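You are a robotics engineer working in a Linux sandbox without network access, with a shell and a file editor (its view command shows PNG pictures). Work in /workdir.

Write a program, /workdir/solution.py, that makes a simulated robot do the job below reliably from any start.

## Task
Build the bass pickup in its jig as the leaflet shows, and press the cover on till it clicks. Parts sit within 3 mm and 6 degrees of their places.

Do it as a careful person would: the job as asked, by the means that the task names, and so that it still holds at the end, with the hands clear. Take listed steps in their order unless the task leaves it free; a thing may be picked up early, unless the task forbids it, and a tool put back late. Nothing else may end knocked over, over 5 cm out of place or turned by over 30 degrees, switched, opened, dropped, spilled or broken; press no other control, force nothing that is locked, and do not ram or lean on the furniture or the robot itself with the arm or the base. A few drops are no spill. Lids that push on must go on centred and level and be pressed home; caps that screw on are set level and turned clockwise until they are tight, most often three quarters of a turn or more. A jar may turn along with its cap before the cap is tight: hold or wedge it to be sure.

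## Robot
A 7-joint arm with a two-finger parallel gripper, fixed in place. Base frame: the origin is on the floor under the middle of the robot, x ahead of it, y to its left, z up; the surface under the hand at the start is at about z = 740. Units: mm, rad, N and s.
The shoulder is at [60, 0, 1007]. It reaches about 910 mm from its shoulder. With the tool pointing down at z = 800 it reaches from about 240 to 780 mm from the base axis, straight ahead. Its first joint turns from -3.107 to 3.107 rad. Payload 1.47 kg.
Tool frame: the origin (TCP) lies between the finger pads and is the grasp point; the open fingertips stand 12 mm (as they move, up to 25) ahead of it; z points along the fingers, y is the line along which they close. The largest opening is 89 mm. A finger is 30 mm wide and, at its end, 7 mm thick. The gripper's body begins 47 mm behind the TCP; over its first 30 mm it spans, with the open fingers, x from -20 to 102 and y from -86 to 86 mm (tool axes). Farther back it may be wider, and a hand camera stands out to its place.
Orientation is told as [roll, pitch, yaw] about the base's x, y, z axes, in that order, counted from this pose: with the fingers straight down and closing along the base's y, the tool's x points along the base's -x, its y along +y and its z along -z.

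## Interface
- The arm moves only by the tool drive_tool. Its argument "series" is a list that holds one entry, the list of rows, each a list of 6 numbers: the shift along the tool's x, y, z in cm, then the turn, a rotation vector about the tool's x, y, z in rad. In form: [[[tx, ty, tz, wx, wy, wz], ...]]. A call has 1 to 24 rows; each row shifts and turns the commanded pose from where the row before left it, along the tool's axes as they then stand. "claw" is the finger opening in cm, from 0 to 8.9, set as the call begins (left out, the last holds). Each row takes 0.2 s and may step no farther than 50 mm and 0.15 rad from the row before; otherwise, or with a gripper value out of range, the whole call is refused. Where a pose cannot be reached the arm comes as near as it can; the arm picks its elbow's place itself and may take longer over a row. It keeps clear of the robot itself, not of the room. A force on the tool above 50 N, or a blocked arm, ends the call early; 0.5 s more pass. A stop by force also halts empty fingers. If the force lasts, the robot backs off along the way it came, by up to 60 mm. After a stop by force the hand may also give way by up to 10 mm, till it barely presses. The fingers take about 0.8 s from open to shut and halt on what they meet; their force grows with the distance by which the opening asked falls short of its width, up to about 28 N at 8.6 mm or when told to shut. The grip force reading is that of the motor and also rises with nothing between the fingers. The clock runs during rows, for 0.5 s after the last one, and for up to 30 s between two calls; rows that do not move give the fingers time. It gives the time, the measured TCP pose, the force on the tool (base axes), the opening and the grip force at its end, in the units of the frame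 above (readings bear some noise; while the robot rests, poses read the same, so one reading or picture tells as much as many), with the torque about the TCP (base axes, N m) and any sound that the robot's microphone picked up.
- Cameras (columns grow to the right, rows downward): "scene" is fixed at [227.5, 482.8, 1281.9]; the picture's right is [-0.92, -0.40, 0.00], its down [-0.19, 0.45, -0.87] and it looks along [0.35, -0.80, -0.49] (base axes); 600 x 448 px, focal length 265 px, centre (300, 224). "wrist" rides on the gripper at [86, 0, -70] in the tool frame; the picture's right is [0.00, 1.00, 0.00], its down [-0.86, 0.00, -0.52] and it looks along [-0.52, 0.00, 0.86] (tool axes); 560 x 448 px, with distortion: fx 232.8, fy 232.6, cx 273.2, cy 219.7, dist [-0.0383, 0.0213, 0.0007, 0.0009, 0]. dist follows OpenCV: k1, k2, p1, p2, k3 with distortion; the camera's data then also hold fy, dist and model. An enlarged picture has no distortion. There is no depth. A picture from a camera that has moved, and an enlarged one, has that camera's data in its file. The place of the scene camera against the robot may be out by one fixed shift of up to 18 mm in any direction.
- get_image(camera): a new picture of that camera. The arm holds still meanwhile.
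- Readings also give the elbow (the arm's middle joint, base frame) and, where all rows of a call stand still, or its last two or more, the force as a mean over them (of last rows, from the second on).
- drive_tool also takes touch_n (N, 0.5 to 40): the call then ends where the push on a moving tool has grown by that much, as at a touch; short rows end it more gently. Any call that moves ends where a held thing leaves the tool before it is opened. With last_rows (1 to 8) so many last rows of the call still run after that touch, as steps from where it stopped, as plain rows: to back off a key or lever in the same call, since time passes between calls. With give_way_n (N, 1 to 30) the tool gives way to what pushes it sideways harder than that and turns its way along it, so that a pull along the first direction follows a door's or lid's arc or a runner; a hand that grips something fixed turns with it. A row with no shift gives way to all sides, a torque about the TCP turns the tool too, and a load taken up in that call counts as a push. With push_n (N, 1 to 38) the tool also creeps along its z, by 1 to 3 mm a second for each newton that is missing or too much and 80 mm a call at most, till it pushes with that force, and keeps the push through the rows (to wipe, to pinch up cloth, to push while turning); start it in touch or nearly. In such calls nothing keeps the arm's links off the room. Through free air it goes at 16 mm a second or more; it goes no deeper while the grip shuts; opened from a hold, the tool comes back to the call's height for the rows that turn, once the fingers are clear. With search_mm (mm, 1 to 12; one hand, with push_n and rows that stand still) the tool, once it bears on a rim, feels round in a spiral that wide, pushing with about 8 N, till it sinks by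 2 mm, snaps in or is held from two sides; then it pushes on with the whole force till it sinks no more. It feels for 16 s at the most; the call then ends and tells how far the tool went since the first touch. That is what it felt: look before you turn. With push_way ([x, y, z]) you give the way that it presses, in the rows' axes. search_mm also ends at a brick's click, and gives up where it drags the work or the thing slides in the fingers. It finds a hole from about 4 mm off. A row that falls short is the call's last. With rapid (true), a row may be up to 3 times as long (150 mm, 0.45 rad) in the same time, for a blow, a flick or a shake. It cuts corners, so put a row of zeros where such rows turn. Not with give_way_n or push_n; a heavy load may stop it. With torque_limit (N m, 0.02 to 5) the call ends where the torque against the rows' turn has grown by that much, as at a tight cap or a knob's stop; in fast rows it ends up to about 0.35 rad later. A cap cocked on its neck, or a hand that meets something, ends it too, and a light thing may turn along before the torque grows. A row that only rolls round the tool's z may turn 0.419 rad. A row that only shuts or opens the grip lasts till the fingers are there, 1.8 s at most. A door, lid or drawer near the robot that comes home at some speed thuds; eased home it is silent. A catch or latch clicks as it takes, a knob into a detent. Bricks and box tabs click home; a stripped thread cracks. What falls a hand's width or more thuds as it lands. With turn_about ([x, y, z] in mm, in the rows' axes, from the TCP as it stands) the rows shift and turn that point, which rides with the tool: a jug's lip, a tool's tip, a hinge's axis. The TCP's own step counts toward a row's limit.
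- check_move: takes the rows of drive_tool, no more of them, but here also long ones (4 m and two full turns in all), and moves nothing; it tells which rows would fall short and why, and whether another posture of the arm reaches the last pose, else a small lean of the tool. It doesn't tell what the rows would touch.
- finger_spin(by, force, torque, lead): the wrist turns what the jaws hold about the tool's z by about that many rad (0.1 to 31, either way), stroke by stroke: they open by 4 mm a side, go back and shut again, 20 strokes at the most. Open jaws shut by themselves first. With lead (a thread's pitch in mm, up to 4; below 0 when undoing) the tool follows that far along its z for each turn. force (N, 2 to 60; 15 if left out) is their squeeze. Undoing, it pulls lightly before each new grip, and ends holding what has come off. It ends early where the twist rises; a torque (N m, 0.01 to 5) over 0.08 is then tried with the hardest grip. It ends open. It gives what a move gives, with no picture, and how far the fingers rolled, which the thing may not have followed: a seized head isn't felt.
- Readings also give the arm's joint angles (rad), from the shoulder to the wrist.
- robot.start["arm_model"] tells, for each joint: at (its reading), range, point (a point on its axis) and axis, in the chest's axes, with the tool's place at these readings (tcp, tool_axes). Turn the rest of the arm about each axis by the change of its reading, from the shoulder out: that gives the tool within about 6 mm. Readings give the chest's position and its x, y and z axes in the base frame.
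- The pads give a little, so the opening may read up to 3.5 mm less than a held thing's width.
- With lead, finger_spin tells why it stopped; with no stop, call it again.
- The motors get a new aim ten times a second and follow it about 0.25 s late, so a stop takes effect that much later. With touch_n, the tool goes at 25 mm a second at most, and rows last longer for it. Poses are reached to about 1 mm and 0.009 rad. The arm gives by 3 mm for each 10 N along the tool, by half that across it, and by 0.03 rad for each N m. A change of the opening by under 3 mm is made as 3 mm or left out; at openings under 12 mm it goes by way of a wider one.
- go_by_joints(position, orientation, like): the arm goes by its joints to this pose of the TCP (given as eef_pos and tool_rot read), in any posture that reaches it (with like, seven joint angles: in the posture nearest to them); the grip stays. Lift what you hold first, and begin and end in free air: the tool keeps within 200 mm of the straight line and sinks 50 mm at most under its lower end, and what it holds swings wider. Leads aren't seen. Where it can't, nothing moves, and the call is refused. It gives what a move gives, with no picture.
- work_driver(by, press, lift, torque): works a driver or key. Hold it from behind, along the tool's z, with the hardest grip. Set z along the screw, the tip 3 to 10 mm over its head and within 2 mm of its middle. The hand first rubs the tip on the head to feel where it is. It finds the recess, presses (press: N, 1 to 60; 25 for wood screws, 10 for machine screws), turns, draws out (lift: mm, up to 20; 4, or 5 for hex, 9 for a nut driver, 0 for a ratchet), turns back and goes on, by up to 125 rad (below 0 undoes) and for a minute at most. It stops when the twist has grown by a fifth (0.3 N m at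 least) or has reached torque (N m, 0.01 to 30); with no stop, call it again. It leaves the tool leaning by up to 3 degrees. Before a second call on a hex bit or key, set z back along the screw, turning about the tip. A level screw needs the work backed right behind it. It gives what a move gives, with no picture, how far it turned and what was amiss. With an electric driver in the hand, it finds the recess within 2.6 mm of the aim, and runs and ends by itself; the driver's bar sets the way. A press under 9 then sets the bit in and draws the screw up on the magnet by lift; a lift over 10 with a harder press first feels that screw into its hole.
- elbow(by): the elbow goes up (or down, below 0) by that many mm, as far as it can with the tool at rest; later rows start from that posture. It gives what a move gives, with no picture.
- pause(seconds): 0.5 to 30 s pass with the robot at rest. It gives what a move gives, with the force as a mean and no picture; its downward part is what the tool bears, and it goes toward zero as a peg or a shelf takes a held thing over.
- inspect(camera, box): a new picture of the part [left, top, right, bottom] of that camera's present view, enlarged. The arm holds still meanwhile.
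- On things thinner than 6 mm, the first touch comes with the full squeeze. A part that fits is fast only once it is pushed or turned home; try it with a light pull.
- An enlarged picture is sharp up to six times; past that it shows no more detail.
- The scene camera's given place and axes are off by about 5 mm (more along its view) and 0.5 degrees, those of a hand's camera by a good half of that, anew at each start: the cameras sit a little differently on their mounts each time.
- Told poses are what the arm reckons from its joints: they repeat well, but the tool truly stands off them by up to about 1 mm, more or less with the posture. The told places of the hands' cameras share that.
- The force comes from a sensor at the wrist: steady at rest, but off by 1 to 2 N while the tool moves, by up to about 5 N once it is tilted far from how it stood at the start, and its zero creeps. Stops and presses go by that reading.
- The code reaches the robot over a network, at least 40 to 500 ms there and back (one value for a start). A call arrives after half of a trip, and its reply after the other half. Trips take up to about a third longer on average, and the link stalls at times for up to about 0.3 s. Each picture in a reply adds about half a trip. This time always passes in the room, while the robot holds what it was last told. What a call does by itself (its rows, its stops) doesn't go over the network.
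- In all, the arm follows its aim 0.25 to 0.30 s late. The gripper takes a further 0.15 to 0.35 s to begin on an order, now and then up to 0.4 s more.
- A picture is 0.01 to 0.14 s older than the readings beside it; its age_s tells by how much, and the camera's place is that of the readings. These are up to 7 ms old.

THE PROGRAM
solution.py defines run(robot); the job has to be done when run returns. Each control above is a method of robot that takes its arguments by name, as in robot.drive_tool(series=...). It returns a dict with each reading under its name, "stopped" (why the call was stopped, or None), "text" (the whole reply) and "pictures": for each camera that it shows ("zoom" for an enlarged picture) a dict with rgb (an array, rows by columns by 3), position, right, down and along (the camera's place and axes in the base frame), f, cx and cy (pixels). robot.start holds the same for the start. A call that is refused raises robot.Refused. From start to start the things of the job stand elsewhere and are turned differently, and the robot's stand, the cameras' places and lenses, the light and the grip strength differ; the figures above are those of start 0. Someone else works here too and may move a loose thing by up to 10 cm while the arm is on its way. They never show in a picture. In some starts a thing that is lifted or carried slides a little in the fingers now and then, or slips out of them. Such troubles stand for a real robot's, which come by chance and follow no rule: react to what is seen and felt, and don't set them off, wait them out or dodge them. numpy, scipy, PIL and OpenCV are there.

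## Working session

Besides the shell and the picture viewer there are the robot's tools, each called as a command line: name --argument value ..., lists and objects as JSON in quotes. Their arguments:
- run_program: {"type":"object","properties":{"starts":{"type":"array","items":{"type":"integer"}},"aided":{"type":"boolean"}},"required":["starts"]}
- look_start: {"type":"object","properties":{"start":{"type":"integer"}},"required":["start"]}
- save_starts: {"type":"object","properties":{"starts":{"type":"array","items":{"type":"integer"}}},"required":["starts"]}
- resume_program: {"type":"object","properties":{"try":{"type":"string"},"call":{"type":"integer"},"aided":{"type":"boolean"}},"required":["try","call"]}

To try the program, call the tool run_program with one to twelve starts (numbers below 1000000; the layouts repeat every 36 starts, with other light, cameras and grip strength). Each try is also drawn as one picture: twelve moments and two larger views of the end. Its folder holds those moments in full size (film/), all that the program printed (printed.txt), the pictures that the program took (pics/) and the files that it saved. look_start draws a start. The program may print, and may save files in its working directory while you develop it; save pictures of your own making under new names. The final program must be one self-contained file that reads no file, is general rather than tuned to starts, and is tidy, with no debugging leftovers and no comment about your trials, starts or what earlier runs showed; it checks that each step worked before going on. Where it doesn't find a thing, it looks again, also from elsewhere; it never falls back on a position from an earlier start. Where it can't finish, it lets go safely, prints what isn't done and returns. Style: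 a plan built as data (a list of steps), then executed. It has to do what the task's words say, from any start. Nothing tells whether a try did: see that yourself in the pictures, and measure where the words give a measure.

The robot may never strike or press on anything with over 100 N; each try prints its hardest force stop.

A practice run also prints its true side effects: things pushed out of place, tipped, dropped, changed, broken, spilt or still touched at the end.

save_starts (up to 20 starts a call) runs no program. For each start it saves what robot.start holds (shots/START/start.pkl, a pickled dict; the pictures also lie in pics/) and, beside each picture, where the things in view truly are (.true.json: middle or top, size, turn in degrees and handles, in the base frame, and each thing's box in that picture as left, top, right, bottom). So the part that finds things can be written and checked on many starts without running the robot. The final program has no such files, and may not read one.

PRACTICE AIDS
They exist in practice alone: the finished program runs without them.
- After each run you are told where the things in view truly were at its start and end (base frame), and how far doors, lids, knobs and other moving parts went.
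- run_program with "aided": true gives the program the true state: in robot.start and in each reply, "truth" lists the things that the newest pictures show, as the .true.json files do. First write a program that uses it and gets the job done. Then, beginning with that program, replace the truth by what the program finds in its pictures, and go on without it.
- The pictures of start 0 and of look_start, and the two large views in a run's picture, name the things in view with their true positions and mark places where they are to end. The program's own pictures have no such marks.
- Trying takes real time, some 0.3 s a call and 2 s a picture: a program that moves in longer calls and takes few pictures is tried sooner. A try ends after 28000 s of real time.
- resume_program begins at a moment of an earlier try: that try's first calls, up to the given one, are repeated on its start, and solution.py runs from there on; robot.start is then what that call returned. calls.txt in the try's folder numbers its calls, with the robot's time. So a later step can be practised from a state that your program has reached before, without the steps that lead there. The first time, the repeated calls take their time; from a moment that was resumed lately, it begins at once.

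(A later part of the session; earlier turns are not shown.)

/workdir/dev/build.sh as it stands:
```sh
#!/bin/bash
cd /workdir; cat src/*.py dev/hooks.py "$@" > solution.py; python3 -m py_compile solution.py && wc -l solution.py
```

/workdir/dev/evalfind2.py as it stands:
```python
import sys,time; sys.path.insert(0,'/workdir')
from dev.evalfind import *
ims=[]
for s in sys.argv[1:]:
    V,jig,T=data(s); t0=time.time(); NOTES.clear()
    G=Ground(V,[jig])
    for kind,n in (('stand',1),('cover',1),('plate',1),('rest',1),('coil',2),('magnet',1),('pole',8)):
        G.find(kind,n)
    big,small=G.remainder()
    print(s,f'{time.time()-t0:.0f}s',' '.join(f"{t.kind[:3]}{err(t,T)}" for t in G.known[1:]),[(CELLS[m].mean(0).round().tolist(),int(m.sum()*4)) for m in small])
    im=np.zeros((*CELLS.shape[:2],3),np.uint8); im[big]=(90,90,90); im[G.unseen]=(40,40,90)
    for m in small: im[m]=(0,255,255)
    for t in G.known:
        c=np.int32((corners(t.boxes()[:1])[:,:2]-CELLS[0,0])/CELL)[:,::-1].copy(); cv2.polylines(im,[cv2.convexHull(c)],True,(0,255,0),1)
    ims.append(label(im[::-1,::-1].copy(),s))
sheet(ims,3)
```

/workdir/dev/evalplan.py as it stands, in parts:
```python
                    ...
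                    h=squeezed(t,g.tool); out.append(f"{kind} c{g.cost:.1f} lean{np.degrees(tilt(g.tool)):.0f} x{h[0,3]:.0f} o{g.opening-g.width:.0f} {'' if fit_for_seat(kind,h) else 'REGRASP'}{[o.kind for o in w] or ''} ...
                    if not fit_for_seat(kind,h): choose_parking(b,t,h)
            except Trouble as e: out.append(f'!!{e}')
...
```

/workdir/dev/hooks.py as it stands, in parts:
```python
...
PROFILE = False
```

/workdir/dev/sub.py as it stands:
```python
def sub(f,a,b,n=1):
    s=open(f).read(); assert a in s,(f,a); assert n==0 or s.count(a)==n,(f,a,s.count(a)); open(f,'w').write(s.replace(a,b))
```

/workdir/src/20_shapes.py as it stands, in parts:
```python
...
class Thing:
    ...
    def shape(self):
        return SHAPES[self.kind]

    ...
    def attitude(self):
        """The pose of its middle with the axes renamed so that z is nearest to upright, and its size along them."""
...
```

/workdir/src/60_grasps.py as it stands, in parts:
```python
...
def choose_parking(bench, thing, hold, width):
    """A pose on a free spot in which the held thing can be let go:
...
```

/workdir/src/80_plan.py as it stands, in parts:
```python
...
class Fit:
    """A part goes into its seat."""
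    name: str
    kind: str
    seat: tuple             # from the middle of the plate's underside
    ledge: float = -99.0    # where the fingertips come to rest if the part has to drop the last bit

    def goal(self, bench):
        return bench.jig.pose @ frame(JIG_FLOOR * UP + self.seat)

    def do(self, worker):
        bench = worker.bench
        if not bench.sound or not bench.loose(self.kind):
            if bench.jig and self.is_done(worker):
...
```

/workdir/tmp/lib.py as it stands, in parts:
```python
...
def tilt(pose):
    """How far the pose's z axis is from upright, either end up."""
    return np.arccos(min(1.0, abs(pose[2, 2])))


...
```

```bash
    upright if that can be, else tipped so that it falls upright, else on the side that it lay on."""
    points = np.vstack([bench.clutter, *(other.skin() for other in bench.others(thing))])
    as_it_lay = Thing(thing.kind, FINGERS_DOWN @ hold)
    as_it_lay = (inverse(as_it_lay.attitude()[0]) @ as_it_lay.pose)[:3, :3]
    spots = bench.free_spots(thing)
    for axes, spot, turn in itertools.product((*turns((0, -0.75, 0.75)), as_it_lay), spots, (0.5, 0.75, 1, 1.5, 0)):
        pose = resting(thing.shape, [spot], turns(yaws=(bearing(spot) + turn * np.pi,)) @ axes)[0]
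        pose = shifted(pose, max(0, BENCH - lowest(finger_boxes(pose @ inverse(hold), width + 10))) * UP)
        tool = pose @ inverse(hold)
        if (tool[2, 2] < -0.6 and in_reach(tool) and lowest(body_boxes(tool)) > BENCH + 8
                and room(tool, width + 10, width, points) > 6):
            return pose
    raise Trouble(f"there is no room to put the {thing.kind} down")
EOF
cat > src/70_work.py <<'EOF'


# ---------------------------------------------------------------- moving parts

class Worker:
    """Takes parts, carries them and sets them down."""

    def __init__(self, robot):
        self.hand = Hand(robot)
        self.bench = Bench(self.hand)
        self.held = self.hold = self.width = None   # the thing in the fingers, its pose in the tool frame, its width there
        self.failed = []                            # tool poses of grasps that came to nothing

    def check_grip(self):
        kind = self.held.kind
        if self.hand.opening < 2:
            self.held = None
            raise Trouble(f"the {kind} is not in the fingers")
        if abs(self.hand.opening - self.width + 0.5) > 2.5:
            raise Trouble(f"the {kind} sits wrongly in the fingers")

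    def fetch(self, thing, keep=()):
        """Moves away what hinders, checks from close by where the thing is, and takes it."""
        hand, bench = self.hand, self.bench
        grasp, in_way = choose_grasp(bench, thing, keep, self.failed)
        for looks in range(6):
            hand.travel(shifted(grasp.tool, 45 * UP), claw=grasp.opening / 10, within=8)
            self.look_at(thing)
            grasp, in_way = choose_grasp(bench, thing, keep, self.failed)
            if in_way:
                self.fetch(in_way[0], (*keep, thing))
                self.park()
            elif looks or np.linalg.norm(turn_of(inverse(hand.pose) @ grasp.tool)) < 0.4:
                self.take(thing, grasp)
                return grasp
        raise Trouble(f"the {thing.kind} is hemmed in")

    def look_at(self, thing):
        view = self.hand.look(thing.skin(), 14)
        pose, share = locate(thing, view, boxes_of(self.bench.others(thing)))
        note("look", view, [Thing(thing.kind, pose)], share, self.bench.others(thing))
        say("look", thing.kind, show(pose), round(share, 2), "moved", (pose - thing.pose)[:3, 3])
        if share < (LIKELY - 0.1 if thing.shape.round else LIKELY):
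            raise Trouble(f"the {thing.kind} is not where it was")
        thing.pose = pose

    def take(self, thing, grasp):
        hand, place = self.hand, grasp.tool[:3, 3]
        self.failed.append(grasp.tool)
        hand.go(shifted(grasp.tool, 45 * UP), shifted(grasp.tool, -20 * grasp.way), claw=grasp.opening / 10)
        for _ in range(2):
            hand.touch(place + 4 * grasp.to_floor * grasp.way - hand.place)
            say("down", f"cost {grasp.cost:.1f} lean {np.degrees(tilt(grasp.tool)):.0f} twist {twist(grasp.tool):.1f} open {grasp.opening:.0f} floor {grasp.to_floor}", hand.place - grasp.tool[:3, 3], hand.force)
            if (short := (place - hand.place) @ grasp.way) < 1.2:
                break
        if short > 2:
            raise Trouble(f"the fingers do not get down beside the {thing.kind}")
        hand.grip(0)
        self.held, self.hold, self.width = thing, squeezed(thing, hand.pose), grasp.width
        say("grip", hand.opening, hand.force)
        self.check_grip()
        hand.shift(-25 * grasp.way)
        self.check_grip()
        self.failed.pop()

    def hover(self, goal, height):
        """Carries the held thing to that height over the goal and sees how it sits in the fingers."""
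        hand, thing = self.hand, self.held
        hand.travel(shifted(goal, height * UP) @ inverse(self.hold), stride=25)
        self.check_grip()
        thing.pose = hand.pose @ self.hold
        view = hand.look(thing.skin(), 12)
        slack = (3, 0.3, 0.7, 0.01, 0.03, 0.01)
        pose, share = fit(thing.shape, thing.pose, [view], slack, 1.5, axes=hand.pose)
        if share < PLAIN:
            slid = variations(thing.pose, hand.pose @ frame((0, 0, 20)), x=span(12, 1.2), z=span(7, 1), ry=span(0.36, 0.04))
            other = best_fit(thing.shape, slid, view, slack, 1.0, view.fingers, hand.pose)
            if other[1] > share + 0.08:
                pose, share = other
        note("hover", view, [Thing(thing.kind, pose)], share)
        say("hover", thing.kind, round(share, 2), "slid", (inverse(hand.pose) @ pose - self.hold)[:3, 3], turn_of(inverse(thing.pose) @ pose) * 1000)
        if share > 0.5:
            thing.pose, self.hold = pose, inverse(hand.pose) @ pose
        return share > 0.5

    def release(self, spare):
        hand = self.hand
        self.held.pose, self.held = hand.pose @ self.hold, None
        hand.grip(hand.opening + spare)
        if tilt(hand.pose) > 0.6:
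            hand.shift(-20 * hand.pose[:3, 2])
        hand.lift(45)

    def park(self):
        """Sets the held thing down on a free spot."""
        hand, bench, thing = self.hand, self.bench, self.held
        self.hover(choose_parking(bench, thing, self.hold, self.width), 30)
        goal = choose_parking(bench, thing, self.hold, self.width)
        aim = goal @ inverse(self.hold)
        hand.travel(shifted(aim, 25 * UP))
        hand.touch(aim[:3, 3] - 5 * UP - hand.place, 2.0)
        if hand.place[2] > aim[2, 3] + 1.5:
            hand.touch(aim[:3, 3] - 5 * UP - hand.place)
        say("park", thing.kind, show(goal), hand.place - aim[:3, 3], hand.force)
        self.check_grip()
        if hand.place[2] > aim[2, 3] + 7:
            bench.clutter = np.vstack([bench.clutter, apply(goal, thing.shape.skin)])
            raise Trouble(f"something lies where the {thing.kind} was to be put down")
        self.release(10)
        thing.pose = goal

    def seat(self, goal, ledge):
        """Lowers the held part into its seat, as far as the fingertips get above the ledge (a height).
        Tells whether it was let go there."""
        hand, thing = self.hand, self.held
        handling = HANDLING[thing.kind]
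        for _ in range(3):
            if not self.hover(goal, handling.hover) or not fit_for_seat(thing.kind, self.hold):
                return False
            aim = goal @ inverse(self.hold)
            hand.go(shifted(aim, handling.hover * UP))
            fall = max(0.0, ledge - lowest(finger_boxes(aim, self.width)))
            bottom = aim[:3, 3] + fall * UP
            shallow = fall < 1.5 and thing.kind != "cover"      # a touch alone does not tell its seat from the rim
            hand.touch(bottom - 2 * UP - hand.place)
            say("touch", hand.place - aim[:3, 3], f"fall {fall:.1f}", hand.force)
            self.check_grip()
            if shallow or hand.place[2] > bottom[2] + 2:
                hand.drive([np.zeros(6)] * 2, push_n=8, search_mm=2)
                say("search", hand.place - aim[:3, 3], hand.force, str(hand.reply["stopped"])[16:70])
                self.check_grip()
            if hand.place[2] < bottom[2] + (1.2 if shallow else 2.5):
                self.release(min(8, handling.spare))
                return True
            hand.lift(aim[2, 3] + handling.hover - hand.place[2])
        raise Trouble(f"the {thing.kind} does not go into its seat")

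    def recover(self):
        """Puts down what is still held and backs off."""
        hand = self.hand
        self.bench.sound = False
        if self.held:
            try:
                self.check_grip()
                self.park()
            except Trouble:
                self.lower()
        hand.lift(TRAVEL - hand.place[2])

    def lower(self):
        """Sets the held thing down right where it is."""
        if self.held:
            self.hand.touch((BENCH - self.hand.place[2]) * UP)
            self.release(10)
EOF
python - <<'EOF'
f='/workdir/src/80_plan.py'
s=open(f).read()
a=s.index('        goal = self.goal(bench)\n        thing = easiest'); b=s.index('def easiest(')
s=s[:a]+'''        goal = self.goal(bench)
        thing = easiest(bench, bench.loose(self.kind), worker.failed)
        for _ in range(5):
            if not (worker.fetch(thing).direct and worker.seat(goal, goal[2, 3] - self.seat[2] + self.ledge)):
                worker.park()
            elif self.is_done(worker):
                bench.things.remove(thing)
                return
            else:
                say("TROUBLE", self.name, "not in its seat")
        raise Trouble(f"the {self.kind} cannot be got into its seat")

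    def is_done(self, worker):
        """Looks whether the part is at its seat, presses it home, and feels whether it is as low as it should be."""
        hand, bench = worker.hand, worker.bench
        goal, shape, handling = self.goal(bench), SHAPES[self.kind], HANDLING[self.kind]
        hand.travel(tool_pose(apply(goal, (0, 0, shape.size[2] + 60)), heading(goal)), claw=4.0 if shape.round else 8.0, within=8)
        view = hand.look(apply(goal, shape.skin), 14)
        guesses = variations(goal, goal, x=span(1, 1), y=span(1, 1), z=np.arange(0, 12, 1.0))
        pose, share = best_fit(shape, guesses, view, (0.5, 0.5, 3, *[0.005 if shape.round else 0.05] * 3), 0.8,
                               boxes_of(thing for thing in bench.things if thing.placed))
        note("placed", view, [Thing(self.kind, pose)], share)
        misses = apply(inverse(goal) @ pose, shape.skin) - shape.skin
        say("placed", self.kind, round(share, 2), misses.mean(0), np.abs(misses).max(0))
        if share < LIKELY - 0.1:
            return False
        for along in handling.presses:
            higher = hand.press(apply(goal, (along, 0, shape.size[2])), heading(goal), handling.opening, 6)
            if not -2 < higher < (2.2 if self.kind == "cover" else 1.1):
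                return False
        bench.things.append(Thing(self.kind, goal, placed=True))
        return True


@dataclass
class Click:
    """The cover is pressed on until it clicks."""
    name: str

    def do(self, worker):
        cover = next(thing for thing in worker.bench.things if thing.placed and thing.kind == "cover")
        for along, force in ((0, 20), (0, 32), (25, 32), (-25, 32)):
            worker.hand.press(apply(cover.pose, (along, 0, cover.shape.size[2])), heading(cover.pose), HANDLING["cover"].opening, force)
            if worker.hand.latched:
                return
        raise Trouble("the cover does not click")


'''+s[b:]
s=s.replace('''(0, 0, RECESS_FLOOR)),''','''(0, 0, RECESS_FLOOR), PLATE_TOP),''')
s=s.replace("worker.hand.shift(100 * UP, stride=25, claw=8.9)","worker.hand.lift(100)")
open(f,'w').write(s)
EOF
cat > dev/hooks.py <<'EOF'

# ================================================================ dev hooks
import pickle, time as _time, traceback, cProfile, pstats
np.set_printoptions(precision=1, suppress=True, linewidth=200)
LOG, TEXT, SPY = [], [], []
def show(T): return f"{T[:3,3]} yaw {np.degrees(heading(T)):.1f} tilt {np.degrees(tilt(T)):.1f}"
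def note(tag, view, things=(), share=None, known=()):
    if tag == 'guess': return
    LOG.append(dict(tag=tag, png=cv2.imencode('.png', view.rgb)[1], f=view.focus, axis=view.axis, tool=view.tool, mount=view.camera.mount,
                    tint=view.camera.bench_tint, fingers=view.fingers, things=[(t.kind, t.pose.copy()) for t in things], share=share,
                    known=[(t.kind, t.pose.copy(), t.placed) for t in known]))
def say(*a):
    TEXT.append(f"[{SPY[0].calls} p{len(LOG) - 1}] " + " ".join(str(x) for x in a).replace("\n", " "))
    open('log.txt', 'a').write(TEXT[-1] + "\n")
class Spy:
    def __init__(self, robot):
        self.robot, self.start, self.Refused, self.calls = robot, robot.start, robot.Refused, 0
    def __getattr__(self, name):
        def call(**kw):
            self.calls += 1
            try: o = getattr(self.robot, name)(**kw)
            except self.Refused as e:
                self.calls -= 1; say('EVENT refused', name, str(e)[:150]); raise
            if 'joint angles' in o: open('joints.txt', 'a').write(f"{self.calls} {name} {o['eef_pos']} {o['tool_rot']} {o['joint angles']} {o['opening']} {o['wrist_force']}\n")
            if o.get('heard') or (o.get('stopped') and 'touch_n' not in kw and 'search_mm' not in kw) or 'left the tool' in str(o.get('stopped')): say('EVENT', o.get('heard'), str(o.get('stopped')).split(';')[0][:90], o['eef_pos'])
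            return o
        return call
_run, _Worker, WORKER = run, Worker, []
def Worker(robot):
    WORKER.append(_Worker(robot)); return WORKER[0]
def run(robot):
    SPY.append(Spy(robot)); t0 = _time.process_time(); prof = cProfile.Profile(_time.process_time) if PROFILE else None
    try: prof.runcall(_run, SPY[0]) if prof else _run(SPY[0])
    finally:
        w = WORKER[0]; say('cpu', round(_time.process_time() - t0))
        if prof: pstats.Stats(prof, stream=open('prof.txt', 'w')).sort_stats('cumulative').print_stats('solution', 45)
        pickle.dump(LOG, open('log.pkl', 'wb'))
        pickle.dump(dict(mount=w.hand.camera.mount, tint=w.hand.camera.bench_tint, jig=w.bench.jig and w.bench.jig.pose, truth=[]), open('more.pkl', 'wb'))
PROFILE = False
EOF
cat > dev/digest.py <<'EOF'
import sys,glob,re
run=sys.argv[1]
for d in sorted(glob.glob(f'/workdir/runs/{run}_start*'),key=lambda d:int(d.split('start')[1])):
    s=int(d.split('start')[1])
    try: L=open(d+'/log.txt').read().splitlines()
    except FileNotFoundError: print(s,'no log'); continue
    P=open(d+'/printed.txt').read().strip().splitlines()
    n=lambda k:sum(f'] {k}' in l for l in L)
    print(f"== {s} (L{s%36}) {P[-1][:40] if P else ''} | surveys {n('survey')} exam {n('examine')} parks {n('park')} miss {n('miss')} {L[-1]}")
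    out=[re.sub(r'stopped in row \d+: |None ','',l)[:120] for i,l in enumerate(L) if 'TROUBLE' in l or 'INJECT' in l or 'EVENT' in l and 'snap' not in l and not ('left the tool' in l and ('push' in L[i-1] or 'press' in L[i-1]))]
    for l in out[:int(sys.argv[2]) if len(sys.argv)>2 else 8]: print('  ',l)
EOF
sed -i 's/def note(tag,view,things=(),share=None)/def note(tag,view,things=(),share=None,known=())/' dev/tools.py
grep -n "attitude(\|on_top\|fit(" src/*.py | grep -v "def \|best_fit" | cut -c1-150; dev/build.sh
```

```text
src/20_shapes.py:170:        turn = turn_between(self.attitude()[0][:3, 2], UP)
src/30_vision.py:221:        fits.append(fit(shape, poses[best], [view], slack, tolerance, boxes, axes))
src/35_finding.py:29:    return (skin - on_top(skin[:, :2], boxes, thing.centre[2]))[:, 2].min()
src/35_finding.py:35:    propped = not thing.shape.round or tilt(thing.attitude()[0]) < 0.1 or nearest < 2
src/35_finding.py:41:    level = tilt(thing.attitude()[0]) < 0.07
src/35_finding.py:46:    pose, share = fit(thing.shape, thing.pose, views, LEVEL if level else (3, 3, 0.3, 0.03, 0.03, 0.05), 0.8, boxes)
src/35_finding.py:74:        as_it_was = Thing(thing.kind, fit(shape, thing.pose, [view], ANYHOW, 2.5, boxes)[0])
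src/55_survey.py:81:        places = on_top(area, boxes)
src/55_survey.py:90:        fits = [Thing(kind, fit(shape, pose, views, ANYHOW, 2.0, boxes)[0]) for pose in poses]
src/60_grasps.py:62:    middle, size = thing.attitude()
src/60_grasps.py:124:    middle, size = thing.attitude()
src/60_grasps.py:145:    floor = max(thing.skin()[:, 2].min(), on_top(thing.centre[None, :2], boxes_of(others), thing.centre[2] - 1)[0, 2])
src/60_grasps.py:169:    as_it_lay = (inverse(as_it_lay.attitude()[0]) @ as_it_lay.pose)[:3, :3]
src/70_work.py:74:        pose, share = fit(thing.shape, thing.pose, [view], slack, 1.5, axes=hand.pose)
1490 solution.py
```

```bash
cd /workdir && python - <<'EOF'
import sys; sys.path.insert(0,'dev')
from sub import sub
sub('src/80_plan.py',"ledge: float = -99.0    #","ledge: float = 0.0      #")
sub('dev/evalplan.py',"choose_parking(b,t,h)","choose_parking(b,t,h,g.width)")
EOF
(timeout 500 python dev/evalplan.py 4 9 20 22 23 30 31 32 33 35 2>&1 | cut -c1-330) & (timeout 500 python dev/evalfind2.py 9 10 19 24 35 2>&1 | cut -c1-420); wait
```

```text
Traceback (most recent call last):
  File "/workdir/dev/evalfind2.py", line 6, in <module>
    G=Ground(V,[jig])
  File "/workdir/tmp/lib.py", line 634, in __init__
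    self.unseen = self.shows(10, "bench", "other").sum(0) < 0.9
                  ~~~~~~~~~~^^^^^^^^^^^^^^^^^^^^^^
  File "/workdir/tmp/lib.py", line 654, in shows
    for layer in (pixels, *(pixels * view.mask(colour) for colour in colours))]
                 ^^^^^^^^^^^^^^^^^^^^^^^^^^^^^^^^^^^^^^^^^^^^^^^^^^^^^^^^^^^^^
  File "/workdir/tmp/lib.py", line 654, in <genexpr>
    for layer in (pixels, *(pixels * view.mask(colour) for colour in colours))]
                                     ~~~~~~~~~^^^^^^^^
  File "/workdir/tmp/lib.py", line 417, in mask
    red, blue = np.moveaxis(self.tint() - self.camera.bench_tint, -1, 0)
                            ~~~~~~~~~~~~^~~~~~~~~~~~~~~~~~~~~~~~
TypeError: unsupported operand type(s) for -: 'float' and 'NoneType'
4 5s pole c2.0 lean0 x0 o10 
9 8s pole c2.0 lean0 x0 o10  | cover c1.1 lean12 x-8 o10 
20 14s pole c2.8 lean0 x3 o10  | pole c0.8 lean8 x-2 o10 
22 10s magnet c3.5 lean4 x-0 o10 REGRASP | pole c0.8 lean8 x-2 o10  | pole c2.0 lean0 x-0 o10 
23 8s coil c0.7 lean4 x0 o10  | pole c2.0 lean0 x-0 o10 
30 12s pole c2.8 lean0 x-3 o10 
31 2s coil c7.2 lean16 x-0 o5  | cover c1.8 lean9 x6 o10 
32 6s pole c2.0 lean0 x0 o10 
33 1s plate c3.4 lean4 x39 o7 REGRASP | magnet c0.8 lean4 x-0 o10 
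35 8s coil c2.1 lean16 x-4 o10  | pole c2.2 lean0 x0 o10 
```

```bash
cd /workdir && cat dev/evalfind.py | head -21; (timeout 500 python dev/evalfind2.py 10 19 24 2>&1 | cut -c1-420) & (timeout 500 python dev/evalfind2.py 35 4 29 2>&1 | cut -c1-420); wait
```

```text
import sys,time; sys.path.insert(0,'/workdir')
from dev.tools import *
from dev.view import load
KINDS = {'pickup base plate': 'plate', 'ceramic bar magnet': 'magnet', 'wound bass coil': 'coil', 'steel pole piece': 'pole','bass pickup cover': 'cover', 'plate rest': 'rest', 'pole piece stand': 'stand'}
def data(s,run='014'):
    L=load(f'{run}_start{s}'); m=pickle.load(open(f'/workdir/runs/{run}_start{s}/more.pkl','rb'))
    cam=Camera(m['mount'],m['tint']); V=[e['view'] for e in L if e['tag']=='overview'][:16]
    for v in V: v.camera=cam
    return V,Thing('jig',m['jig']),[t for t in m['truth'] if t['name'] in KINDS]
def err(t,T):
    c=[q for q in T if KINDS[q['name']]==t.kind]
    if not c: return 'none'
    q=min(c,key=lambda q:np.linalg.norm(t.centre[:2]-q['centre'][:2]))
    return f"{np.linalg.norm(t.centre[:2]-q['centre'][:2]):.0f}"+(f"/t{q['tilt']}:{np.degrees(tilt(t.pose)):.0f}" if q['tilt'] or tilt(t.pose)>.03 else '')
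if __name__=='__main__':
  for s in sys.argv[1:]:
    V,jig,T=data(s); t0=time.time(); NOTES.clear()
    G=Ground(V); G.add(jig)
    for kind,n in (('stand',1),('cover',1),('plate',1),('rest',1),('coil',2),('magnet',1),('pole',8)):
        G.find(kind,n)
    print(s,f'{time.time()-t0:.0f}s',' | '.join(f"{n[2][0].kind[:3]} {n[0].replace('guess ','')} s{n[3]:.2f} e{err(n[2][0],T)}" for n in NOTES))
35 19s sta1 cov1 pla3/t15:15 coi1 coi1 mag1/t0:10 pol0 pol1 pol0 pol0 pol1 pol1 pol0 pol1 [([596.0, -162.0], 936), ([679.0, 208.0], 48), ([271.0, 101.0], 40)]
Traceback (most recent call last):
  File "/workdir/dev/evalfind2.py", line 5, in <module>
    V,jig,T=data(s); t0=time.time(); NOTES.clear()
            ~~~~^^^
  File "/workdir/dev/evalfind.py", line 6, in data
    L=load(f'{run}_start{s}'); m=pickle.load(open(f'/workdir/runs/{run}_start{s}/more.pkl','rb'))
  File "/workdir/dev/view.py", line 4, in load
    L=pickle.load(open((glob.glob(f'/workdir/runs/{run}/log.pkl') or glob.glob(f'/workdir/runs/{run}*/log.pkl'))[0],'rb'))
                       ~~~~~~~~~~~~~~~~~~~~~~~~~~~~~~~~~~~~~~~~~~~~~~~~~~~~~~~~~~~~~~~~~~~~~~~~~~~~~~~~~~~~~~~~~^^^
IndexError: list index out of range
10 19s sta0 cov1 pla2/t5:5 res1 coi1 coi1 mag1/t0:6 pol1 pol1 pol1 pol1 pol2 pol2 pol1 [([774.0, 189.0], 72), ([252.0, 223.0], 40), ([274.0, 116.0], 36), ([270.0, 228.0], 32)]
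19 12s sta2 cov1 pla1 res1 coi1 coi0 mag1 pol0 pol2 pol1 pol1 pol1 pol1 pol1 [([565.0, -130.0], 244)]
24 15s sta1 cov1 pla2/t9:10 res1 coi1 coi0 mag1 pol1 pol1 pol1 pol0 pol0 pol1 pol1 pol1 [([875.0, -343.0], 32)]
```

```bash
cd /workdir && python - <<'EOF'
import sys; sys.path.insert(0,'dev')
from sub import sub
sub('src/35_finding.py',"level = tilt(thing.attitude()[0]) < 0.07","level = tilt(thing.attitude()[0]) < (0.15 if thing.shape.round else 0.055)")
sub('dev/hooks.py',"if PROFILE else None","if abs(robot.start['eef_pos'][0] - PROFILE) < 1 else None")
sub('dev/hooks.py',"PROFILE = False","PROFILE = 452")
sub('dev/hooks.py',"cProfile.Profile(_time.process_time)","cProfile.Profile()")
EOF
dev/build.sh
```

```text
1490 solution.py
```

run_program --starts '[48,55,57,61,62,65,67,71]'

```text
start 48: the program ran to its end; ended at 788 s after 370 calls; force stops 0; side effects: none; picture: runs/018_start48/film.png
truly, at the start (base frame, mm): pickup base plate middle [408.0, -142.0, 751.0], turned -108.0 degrees; ceramic bar magnet middle [716.0, -181.0, 744.0], turned 15.0 degrees; wound bass coil middle [668.0, 46.0, 746.0], turned -127.0 degrees; wound bass coil middle [620.0, -102.0, 746.0], turned 71.0 degrees; steel pole piece middle [445.0, 99.0, 752.0], turned -96.0 degrees; steel pole piece middle [555.0, 109.0, 751.0], turned 58.0 degrees; steel pole piece middle [565.0, 213.0, 751.0], turned 121.0 degrees; steel pole piece middle [471.0, 25.0, 751.0], turned 41.0 degrees; steel pole piece middle [490.0, 130.0, 751.0], turned 158.0 degrees; steel pole piece middle [567.0, -140.0, 751.0], turned 129.0 degrees; steel pole piece middle [617.0, 145.0, 751.0], turned 85.0 degrees; steel pole piece middle [717.0, 230.0, 751.0], turned 132.0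 degrees; bass pickup cover middle [693.0, 158.0, 751.0], turned -7.0 degrees; pole piece stand middle [383.0, 71.0, 748.0], turned -109.0 degrees
truly, at the end (base frame, mm): pickup base plate middle [547.0, 1.0, 767.0], turned -90.0 degrees; wound bass coil middle [559.0, 1.0, 772.0], turned -90.0 degrees; wound bass coil middle [536.0, 1.0, 772.0], turned 90.0 degrees; steel pole piece middle [536.0, 29.0, 771.0], turned -163.0 degrees; steel pole piece middle [559.0, 10.0, 771.0], turned 45.0 degrees; steel pole piece middle [537.0, -9.0, 771.0], turned 108.0 degrees; steel pole piece middle [559.0, -27.0, 771.0], turned 50.0 degrees; steel pole piece middle [560.0, -9.0, 771.0], turned 139.0 degrees; steel pole piece middle [537.0, 10.0, 771.0], turned 147.0 degrees; steel pole piece middle [536.0, -28.0, 771.0], turned 70.0 degrees; steel pole piece middle [559.0, 30.0, 771.0], turned 104.0 degrees; bass pickup cover middle [547.0, 1.0, 771.0], turned -90.0 degrees; plate rest middle [482.0, -160.0, 745.0], turned -90.0 degrees; pole piece stand middle [382.0, 71.0, 748.0], turned -108.0 degrees; pickup leaflet middle [879.0, -29.0, 873.0], turned -91.0 degrees
The pickup is built.

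start 55: the program ran to its end; ended at 1561 s after 773 calls; force stops 0; side effects: none; picture: runs/018_start55/film.png
truly, at the start (base frame, mm): pickup base plate middle [434.0, -153.0, 751.0], turned 31.0 degrees; ceramic bar magnet middle [612.0, -138.0, 744.0], turned 169.0 degrees; wound bass coil middle [587.0, -280.0, 746.0], turned 3.0 degrees; wound bass coil middle [695.0, -163.0, 746.0], turned 100.0 degrees; steel pole piece middle [564.0, -132.0, 745.0], turned 79.0 degrees; steel pole piece middle [636.0, 56.0, 751.0], turned 113.0 degrees; steel pole piece middle [455.0, 127.0, 751.0], turned 126.0 degrees; steel pole piece middle [674.0, -45.0, 751.0], turned -166.0 degrees; steel pole piece middle [677.0, 9.0, 751.0], turned 1.0 degrees; steel pole piece middle [425.0, 150.0, 751.0], turned 44.0 degrees; steel pole piece middle [717.0, 101.0, 751.0], turned 71.0 degrees; steel pole piece middle [481.0, 47.0, 751.0], turned 47.0 degrees; bass pickup cover middle [364.0, 2.0, 751.0], turned 94.0 degrees; pole piece stand middle [557.0, 135.0, 748.0], turned -90.0 degrees; plate rest middle [532.0, -210.0, 745.0], turned -90.0 degrees; pickup leaflet middle [912.0, -20.0, 873.0], turned -93.0 degrees
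truly, at the end (base frame, mm): pickup base plate middle [598.0, -50.0, 767.0], turned 90.0 degrees; wound bass coil middle [586.0, -49.0, 772.0], turned 90.0 degrees; wound bass coil middle [609.0, -50.0, 772.0], turned 90.0 degrees; steel pole piece middle [585.0, -21.0, 771.0], turned 139.0 degrees; steel pole piece middle [585.0, -40.0, 771.0], turned 109.0 degrees; steel pole piece middle [609.0, -59.0, 771.0], turned 101.0 degrees; steel pole piece middle [586.0, -78.0, 771.0], turned -164.0 degrees; steel pole piece middle [609.0, -21.0, 771.0], turned 4.0 degrees; steel pole piece middle [609.0, -78.0, 771.0], turned 11.0 degrees; steel pole piece middle [585.0, -59.0, 771.0], turned 72.0 degrees; steel pole piece middle [609.0, -40.0, 771.0], turned 39.0 degrees; bass pickup cover middle [598.0, -50.0, 771.0], turned 90.0 degrees; plate rest middle [532.0, -210.0, 745.0], turned -90.0 degrees; pole piece stand middle [557.0, 135.0, 748.0], turned -90.0 degrees; pickup leaflet middle [912.0, -20.0, 873.0], turned -93.0 degrees
pole 4 into the near coil: the fingers do not get down beside the pole
pole 4 into the near coil: no pole is to be seen
pole 4 into the near coil: the pole is not where it was
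pole 4 into the near coil: no pole is to be seen
cover over the coils: the cover is not where it was
cover over the coils: the cover is not where it was
cover over the coils: the cover does not go into its seat
The pickup is built.

start 57: the program ran to its end; ended at 1275 s after 539 calls; force stops 0; side effects: none; picture: runs/018_start57/film.png
truly, at the start (base frame, mm): pickup base plate middle [383.0, -42.0, 751.0], turned -27.0 degrees; ceramic bar magnet middle [386.0, 111.0, 744.0], turned -76.0 degrees; wound bass coil middle [589.0, -207.0, 746.0], turned 19.0 degrees; wound bass coil middle [686.0, -135.0, 746.0], turned -95.0 degrees; steel pole piece middle [355.0, 123.0, 745.0], turned 104.0 degrees; steel pole piece middle [585.0, 154.0, 751.0], turned 139.0 degrees; steel pole piece middle [623.0, -96.0, 751.0], turned 96.0 degrees; steel pole piece middle [446.0, 305.0, 751.0], turned -102.0 degrees; steel pole piece middle [709.0, -27.0, 751.0], turned 160.0 degrees; steel pole piece middle [613.0, 160.0, 751.0], turned 75.0 degrees; steel pole piece middle [631.0, -69.0, 751.0], turned 160.0 degrees; bass pickup cover middle [620.0, 248.0, 751.0], turned 116.0 degrees; pole piece stand middle [507.0, 185.0, 748.0], turned -90.0 degrees
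truly, at the end (base frame, mm): pickup base plate middle [547.0, 1.0, 767.0], turned -90.0 degrees; wound bass coil middle [536.0, 0.0, 772.0], turned 91.0 degrees; wound bass coil middle [560.0, 1.0, 772.0], turned -90.0 degrees; steel pole piece middle [536.0, -9.0, 771.0], turned -135.0 degrees; steel pole piece middle [560.0, 29.0, 771.0], turned 129.0 degrees; steel pole piece middle [535.0, 29.0, 771.0], turned 105.0 degrees; steel pole piece middle [560.0, -28.0, 771.0], turned -132.0 degrees; steel pole piece middle [536.0, 10.0, 771.0], turned 166.0 degrees; steel pole piece middle [560.0, 10.0, 771.0], turned 64.0 degrees; steel pole piece middle [536.0, -28.0, 771.0], turned 42.0 degrees; steel pole piece middle [560.0, -9.0, 771.0], turned 168.0 degrees; bass pickup cover middle [547.0, 1.0, 771.0], turned 90.0 degrees; plate rest middle [482.0, -160.0, 745.0], turned -90.0 degrees; pole piece stand middle [507.0, 185.0, 748.0], turned -90.0 degrees; pickup leaflet middle [884.0, 4.0, 873.0], turned -90.0 degrees
The pickup is built.

start 61: the program ran to its end; ended at 1108 s after 437 calls; force stops 0; side effects: none; picture: runs/018_start61/film.png
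truly, at the start (base frame, mm): pickup base plate middle [637.0, -75.0, 751.0], turned -86.0 degrees; ceramic bar magnet middle [593.0, -194.0, 744.0], turned 60.0 degrees; wound bass coil middle [720.0, -32.0, 746.0], turned 115.0 degrees; wound bass coil middle [613.0, -296.0, 746.0], turned 70.0 degrees; steel pole piece middle [427.0, 41.0, 752.0], turned 56.0 degrees; steel pole piece middle [557.0, 263.0, 751.0], turned -122.0 degrees; steel pole piece middle [618.0, 46.0, 751.0], turned 146.0 degrees; steel pole piece middle [603.0, 87.0, 751.0], turned -71.0 degrees; steel pole piece middle [581.0, 219.0, 751.0], turned -158.0 degrees; steel pole piece middle [444.0, -69.0, 751.0], turned 112.0 degrees; steel pole piece middle [358.0, -96.0, 751.0], turned 86.0 degrees; steel pole piece middle [414.0, -221.0, 751.0], turned -157.0 degrees; bass pickup cover middle [698.0, 111.0, 751.0], turned -59.0 degrees; plate rest middle [482.0, -210.0, 745.0], turned -90.0 degrees; pole piece stand middle [435.0, 119.0, 748.0], turned -56.0 degrees
truly, at the end (base frame, mm): pickup base plate middle [547.0, -50.0, 767.0], turned -90.0 degrees; wound bass coil middle [560.0, -50.0, 772.0], turned 90.0 degrees; wound bass coil middle [536.0, -49.0, 772.0], turned 90.0 degrees; steel pole piece middle [535.0, -21.0, 771.0], turned 106.0 degrees; steel pole piece middle [535.0, -40.0, 771.0], turned -140.0 degrees; steel pole piece middle [560.0, -21.0, 771.0], turned 142.0 degrees; steel pole piece middle [559.0, -40.0, 771.0], turned -81.0 degrees; steel pole piece middle [535.0, -59.0, 771.0], turned -164.0 degrees; steel pole piece middle [559.0, -59.0, 771.0], turned 127.0 degrees; steel pole piece middle [559.0, -78.0, 771.0], turned 105.0 degrees; steel pole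 piece middle [535.0, -78.0, 771.0], turned -134.0 degrees; bass pickup cover middle [547.0, -50.0, 771.0], turned -89.0 degrees; plate rest middle [482.0, -210.0, 745.0], turned -90.0 degrees; pole piece stand middle [436.0, 119.0, 748.0], turned -56.0 degrees; pickup leaflet middle [874.0, -28.0, 873.0], turned -91.0 degrees
pole 2 into the near coil: the pole is not in the fingers
The pickup is built.

start 62: the program ran to its end; ended at 918 s after 464 calls; force stops 0; side effects: none; picture: runs/018_start62/film.png
truly, at the start (base frame, mm): pickup base plate middle [408.0, -92.0, 751.0], turned 153.0 degrees; ceramic bar magnet middle [597.0, 106.0, 744.0], turned -59.0 degrees; wound bass coil middle [679.0, -98.0, 746.0], turned -175.0 degrees; wound bass coil middle [649.0, -228.0, 746.0], turned 6.0 degrees; steel pole piece middle [629.0, 57.0, 751.0], turned -18.0 degrees; steel pole piece middle [403.0, 19.0, 751.0], turned -13.0 degrees; steel pole piece middle [727.0, -40.0, 751.0], turned 51.0 degrees; steel pole piece middle [660.0, 74.0, 751.0], turned 150.0 degrees; steel pole piece middle [429.0, 262.0, 751.0], turned 101.0 degrees; steel pole piece middle [641.0, -67.0, 745.0], turned 178.0 degrees; bass pickup cover middle [615.0, 222.0, 751.0], turned 118.0 degrees; pole piece stand middle [507.0, 135.0, 748.0], turned -90.0 degrees; tuner washer middle [596.0, 480.0, 761.0], turned -90.0 degrees; brass tuner nut middle [638.0, 480.0, 763.0], turned -90.0 degrees; tuner washer middle [596.0, 520.0, 761.0], turned -90.0 degrees; brass tuner nut middle [638.0, 520.0, 763.0], turned -90.0 degrees
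truly, at the end (base frame, mm): pickup base plate middle [548.0, -50.0, 767.0], turned 90.0 degrees; wound bass coil middle [559.0, -51.0, 772.0], turned 90.0 degrees; wound bass coil middle [536.0, -50.0, 772.0], turned 90.0 degrees; steel pole piece middle [559.0, -79.0, 771.0], turned -45.0 degrees; steel pole piece middle [535.0, -59.0, 771.0], turned -12.0 degrees; steel pole piece middle [559.0, -60.0, 771.0], turned -165.0 degrees; steel pole piece middle [559.0, -22.0, 771.0], turned -15.0 degrees; steel pole piece middle [536.0, -78.0, 771.0], turned 101.0 degrees; steel pole piece middle [536.0, -40.0, 771.0], turned 130.0 degrees; steel pole piece middle [558.0, -41.0, 771.0], turned 93.0 degrees; steel pole piece middle [535.0, -22.0, 771.0], turned 12.0 degrees; bass pickup cover middle [548.0, -50.0, 771.0], turned 90.0 degrees; plate rest middle [482.0, -210.0, 745.0], turned -90.0 degrees; pole piece stand middle [507.0, 135.0, 748.0], turned -90.0 degrees; pickup leaflet middle [867.0, -20.0, 873.0], turned -92.0 degrees
plate into the jig: the plate is not in the fingers
The pickup is built.

start 65: the program ran to its end; ended at 820 s after 387 calls; force stops 0; side effects: none; picture: runs/018_start65/film.png
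truly, at the start (base frame, mm): pickup base plate middle [453.0, -79.0, 751.0], turned 120.0 degrees; ceramic bar magnet middle [707.0, 175.0, 744.0], turned 141.0 degrees; wound bass coil middle [782.0, -236.0, 746.0], turned -55.0 degrees; wound bass coil middle [568.0, -319.0, 746.0], turned 65.0 degrees; steel pole piece middle [541.0, -24.0, 751.0], turned 91.0 degrees; steel pole piece middle [745.0, 241.0, 751.0], turned -146.0 degrees; steel pole piece middle [781.0, 134.0, 751.0], turned 90.0 degrees; steel pole piece middle [687.0, 73.0, 751.0], turned 104.0 degrees; steel pole piece middle [689.0, 188.0, 759.0], turned 18.0 degrees; steel pole piece middle [751.0, 118.0, 751.0], turned -101.0 degrees; steel pole piece middle [717.0, 115.0, 751.0], turned 15.0 degrees; steel pole piece middle [668.0, 254.0, 751.0], turned 54.0 degrees; bass pickup cover middle [777.0, 37.0, 751.0], turned -12.0 degrees; pole piece stand middle [607.0, 135.0, 748.0], turned -90.0 degrees
truly, at the end (base frame, mm): pickup base plate middle [648.0, -50.0, 767.0], turned 90.0 degrees; wound bass coil middle [635.0, -50.0, 772.0], turned -90.0 degrees; wound bass coil middle [660.0, -50.0, 772.0], turned 90.0 degrees; steel pole piece middle [635.0, -40.0, 771.0], turned 90.0 degrees; steel pole piece middle [636.0, -59.0, 771.0], turned 135.0 degrees; steel pole piece middle [659.0, -21.0, 771.0], turned 48.0 degrees; steel pole piece middle [660.0, -79.0, 771.0], turned 91.0 degrees; steel pole piece middle [635.0, -21.0, 771.0], turned -5.0 degrees; steel pole piece middle [660.0, -40.0, 771.0], turned -110.0 degrees; steel pole piece middle [660.0, -59.0, 771.0], turned -1.0 degrees; steel pole piece middle [636.0, -78.0, 771.0], turned 22.0 degrees; bass pickup cover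 middle [648.0, -50.0, 771.0], turned -90.0 degrees; plate rest middle [582.0, -210.0, 745.0], turned -90.0 degrees; pole piece stand middle [607.0, 135.0, 748.0], turned -90.0 degrees; pickup leaflet middle [976.0, -78.0, 873.0], turned -92.0 degrees
The pickup is built.

start 67: the program ran to its end; ended at 1152 s after 541 calls; force stops 0; side effects: none; picture: runs/018_start67/film.png
truly, at the start (base frame, mm): pickup base plate middle [388.0, -46.0, 751.0], turned 129.0 degrees; ceramic bar magnet middle [545.0, -236.0, 744.0], turned 174.0 degrees; wound bass coil middle [842.0, -19.0, 746.0], turned 100.0 degrees; wound bass coil middle [648.0, -184.0, 746.0], turned -4.0 degrees; steel pole piece middle [532.0, 85.0, 751.0], turned 131.0 degrees; steel pole piece middle [683.0, 353.0, 751.0], turned 30.0 degrees; steel pole piece middle [763.0, 118.0, 751.0], turned 23.0 degrees; steel pole piece middle [713.0, -52.0, 751.0], turned -159.0 degrees; steel pole piece middle [563.0, 53.0, 751.0], turned -20.0 degrees; steel pole piece middle [497.0, 180.0, 751.0], turned 56.0 degrees; steel pole piece middle [526.0, 143.0, 751.0], turned -100.0 degrees; steel pole piece middle [520.0, 298.0, 751.0], turned -34.0 degrees; bass pickup cover middle [756.0, 245.0, 751.0], turned 117.0 degrees; plate rest middle [582.0, -110.0, 745.0], turned -90.0 degrees; pole piece stand middle [607.0, 235.0, 748.0], turned -90.0 degrees
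truly, at the end (base frame, mm): pickup base plate middle [647.0, 50.0, 767.0], turned 90.0 degrees; wound bass coil middle [636.0, 50.0, 772.0], turned 90.0 degrees; wound bass coil middle [659.0, 50.0, 772.0], turned -90.0 degrees; steel pole piece middle [659.0, 59.0, 771.0], turned 120.0 degrees; steel pole piece middle [636.0, 21.0, 771.0], turned -20.0 degrees; steel pole piece middle [636.0, 78.0, 771.0], turned -9.0 degrees; steel pole piece middle [635.0, 41.0, 771.0], turned -160.0 degrees; steel pole piece middle [659.0, 78.0, 771.0], turned -11.0 degrees; steel pole piece middle [659.0, 22.0, 771.0], turned 50.0 degrees; steel pole piece middle [659.0, 40.0, 771.0], turned -126.0 degrees; steel pole piece middle [635.0, 60.0, 771.0], turned -80.0 degrees; bass pickup cover middle [647.0, 50.0, 771.0], turned 89.0 degrees; plate rest middle [582.0, -110.0, 745.0], turned -90.0 degrees; pole piece stand middle [607.0, 235.0, 748.0], turned -90.0 degrees; pickup leaflet middle [977.0, 64.0, 873.0], turned -89.0 degrees
plate into the jig: the plate is not in the fingers
The pickup is built.

start 71: the program ran to its end; ended at 1575 s after 661 calls; force stops 0; side effects: none; picture: runs/018_start71/film.png
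truly, at the start (base frame, mm): pickup base plate middle [630.0, -159.0, 759.0], turned -102.0 degrees; ceramic bar magnet middle [706.0, 222.0, 744.0], turned -164.0 degrees; wound bass coil middle [823.0, -166.0, 746.0], turned 13.0 degrees; wound bass coil middle [436.0, -26.0, 746.0], turned 168.0 degrees; steel pole piece middle [375.0, 112.0, 751.0], turned -114.0 degrees; steel pole piece middle [682.0, 176.0, 751.0], turned 177.0 degrees; steel pole piece middle [539.0, 300.0, 751.0], turned -20.0 degrees; steel pole piece middle [522.0, -161.0, 751.0], turned 25.0 degrees; steel pole piece middle [712.0, 271.0, 751.0], turned -1.0 degrees; bass pickup cover middle [738.0, -67.0, 751.0], turned -149.0 degrees; pole piece stand middle [607.0, 235.0, 748.0], turned -90.0 degrees
truly, at the end (base frame, mm): pickup base plate middle [647.0, 51.0, 767.0], turned -90.0 degrees; wound bass coil middle [636.0, 50.0, 772.0], turned 90.0 degrees; wound bass coil middle [659.0, 51.0, 772.0], turned 90.0 degrees; steel pole piece middle [659.0, 22.0, 771.0], turned -131.0 degrees; steel pole piece middle [659.0, 79.0, 771.0], turned 160.0 degrees; steel pole piece middle [636.0, 22.0, 771.0], turned -35.0 degrees; steel pole piece middle [636.0, 41.0, 771.0], turned 53.0 degrees; steel pole piece middle [636.0, 60.0, 771.0], turned -44.0 degrees; steel pole piece middle [659.0, 60.0, 771.0], turned 60.0 degrees; steel pole piece middle [659.0, 41.0, 771.0], turned -78.0 degrees; steel pole piece middle [636.0, 79.0, 771.0], turned -12.0 degrees; bass pickup cover middle [647.0, 51.0, 771.0], turned -90.0 degrees; pole piece stand middle [607.0, 235.0, 748.0], turned -90.0 degrees; plate rest middle [608.0, -158.0, 745.0], turned -113.0 degrees; pickup leaflet middle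 [935.0, 91.0, 873.0], turned -95.0 degrees
far coil onto its pins: the coil does not go into its seat
far coil onto its pins: the coil does not go into its seat
far coil onto its pins: the coil does not go into its seat
The pickup is built.
```

```bash
cd /workdir; python dev/digest.py 018; grep -v "^$" runs/018_start61/prof.txt | sed 's/\/.*solution.py//' | awk 'NR>4{print $1,$2,$4,$6}' | head -32
```

```text
== 48 (L12) The pickup is built. | surveys 1 exam 1 parks 1 miss 0 [370 p64] cpu 117
== 55 (L19) The pickup is built. | surveys 8 exam 10 parks 4 miss 1 [773 p227] cpu 294
   [345 p65] TROUBLE pole 4 into the near coil the fingers do not get down beside the pole
   [409 p95] TROUBLE pole 4 into the near coil no pole is to be seen
   [486 p120] TROUBLE pole 4 into the near coil not in its seat
   [488 p121] TROUBLE pole 4 into the near coil the pole is not where it was
   [551 p148] TROUBLE pole 4 into the near coil no pole is to be seen
   [599 p167] TROUBLE cover over the coils the cover is not where it was
   [638 p185] TROUBLE cover over the coils the cover is not where it was
   [702 p206] TROUBLE cover over the coils the cover does not go into its seat
== 57 (L21) The pickup is built. | surveys 3 exam 11 parks 3 miss 0 [539 p139] cpu 244
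== 61 (L25) The pickup is built. | surveys 2 exam 2 parks 3 miss 0 [437 p91] cpu 225
   [286 p53] TROUBLE pole 2 into the near coil the pole is not in the fingers
== 62 (L26) The pickup is built. | surveys 2 exam 9 parks 1 miss 1 [464 p106] cpu 130
   [95 p39] EVENT the held thing left the tool [457.2, -77.7, 839.5]
   [96 p39] TROUBLE plate into the jig the plate is not in the fingers
== 65 (L29) The pickup is built. | surveys 1 exam 4 parks 1 miss 0 [387 p75] cpu 81
== 67 (L31) The pickup is built. | surveys 3 exam 4 parks 5 miss 2 [541 p126] cpu 164
   [57 p21] EVENT the held thing left the tool [566.8, 19.5, 839.5]
   [58 p21] TROUBLE plate into the jig the plate is not in the fingers
== 71 (L35) The pickup is built. | surveys 5 exam 5 parks 4 miss 2 [661 p166] cpu 259
   [146 p32] TROUBLE far coil onto its pins the coil does not go into its seat
   [216 p54] TROUBLE far coil onto its pins the coil does not go into its seat
   [284 p76] TROUBLE far coil onto its pins the coil does not go into its seat
ncalls tottime cumtime filename:lineno(function)
1 0.000 2162.169 solution.py:1444(run)
14 0.000 2159.841 solution.py:1431(carry_out)
14 0.002 2124.166 solution.py:1350(do)
437 0.045 1890.390 solution.py:1470(call)
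340 0.010 1607.662 solution.py:740(drive)
143 0.008 661.366 solution.py:763(go)
145 0.007 592.556 solution.py:798(shift)
16 0.002 579.276 solution.py:1202(fetch)
114 0.004 535.754 solution.py:776(travel)
15 0.002 508.838 solution.py:1292(seat)
14 0.002 506.541 solution.py:1370(is_done)
19 0.003 473.549 solution.py:807(press)
2 0.000 395.974 solution.py:933(survey)
70 0.001 358.402 solution.py:803(touch)
92 0.008 278.677 solution.py:826(picture)
16 0.003 237.640 solution.py:1227(take)
2 0.004 196.170 solution.py:899(overview)
60 0.005 184.759 solution.py:833(look)
18 0.003 179.958 solution.py:1246(hover)
43 0.568 150.287 solution.py:1139(choose_grasp)
38 0.001 117.802 solution.py:791(lift)
15 0.001 107.733 solution.py:1266(release)
31 0.001 106.362 solution.py:823(grip)
20607 18.038 98.319 solution.py:1114(room)
3 0.006 84.032 solution.py:956(hunt)
2 0.000 84.012 solution.py:969(examine)
3 0.000 81.908 solution.py:1274(park)
113 0.230 77.643 solution.py:537(best_fit)
6 0.000 71.182 solution.py:988(look_down)
17 0.003 70.484 solution.py:1218(look_at)
113 0.981 65.193 solution.py:472(rate)
```

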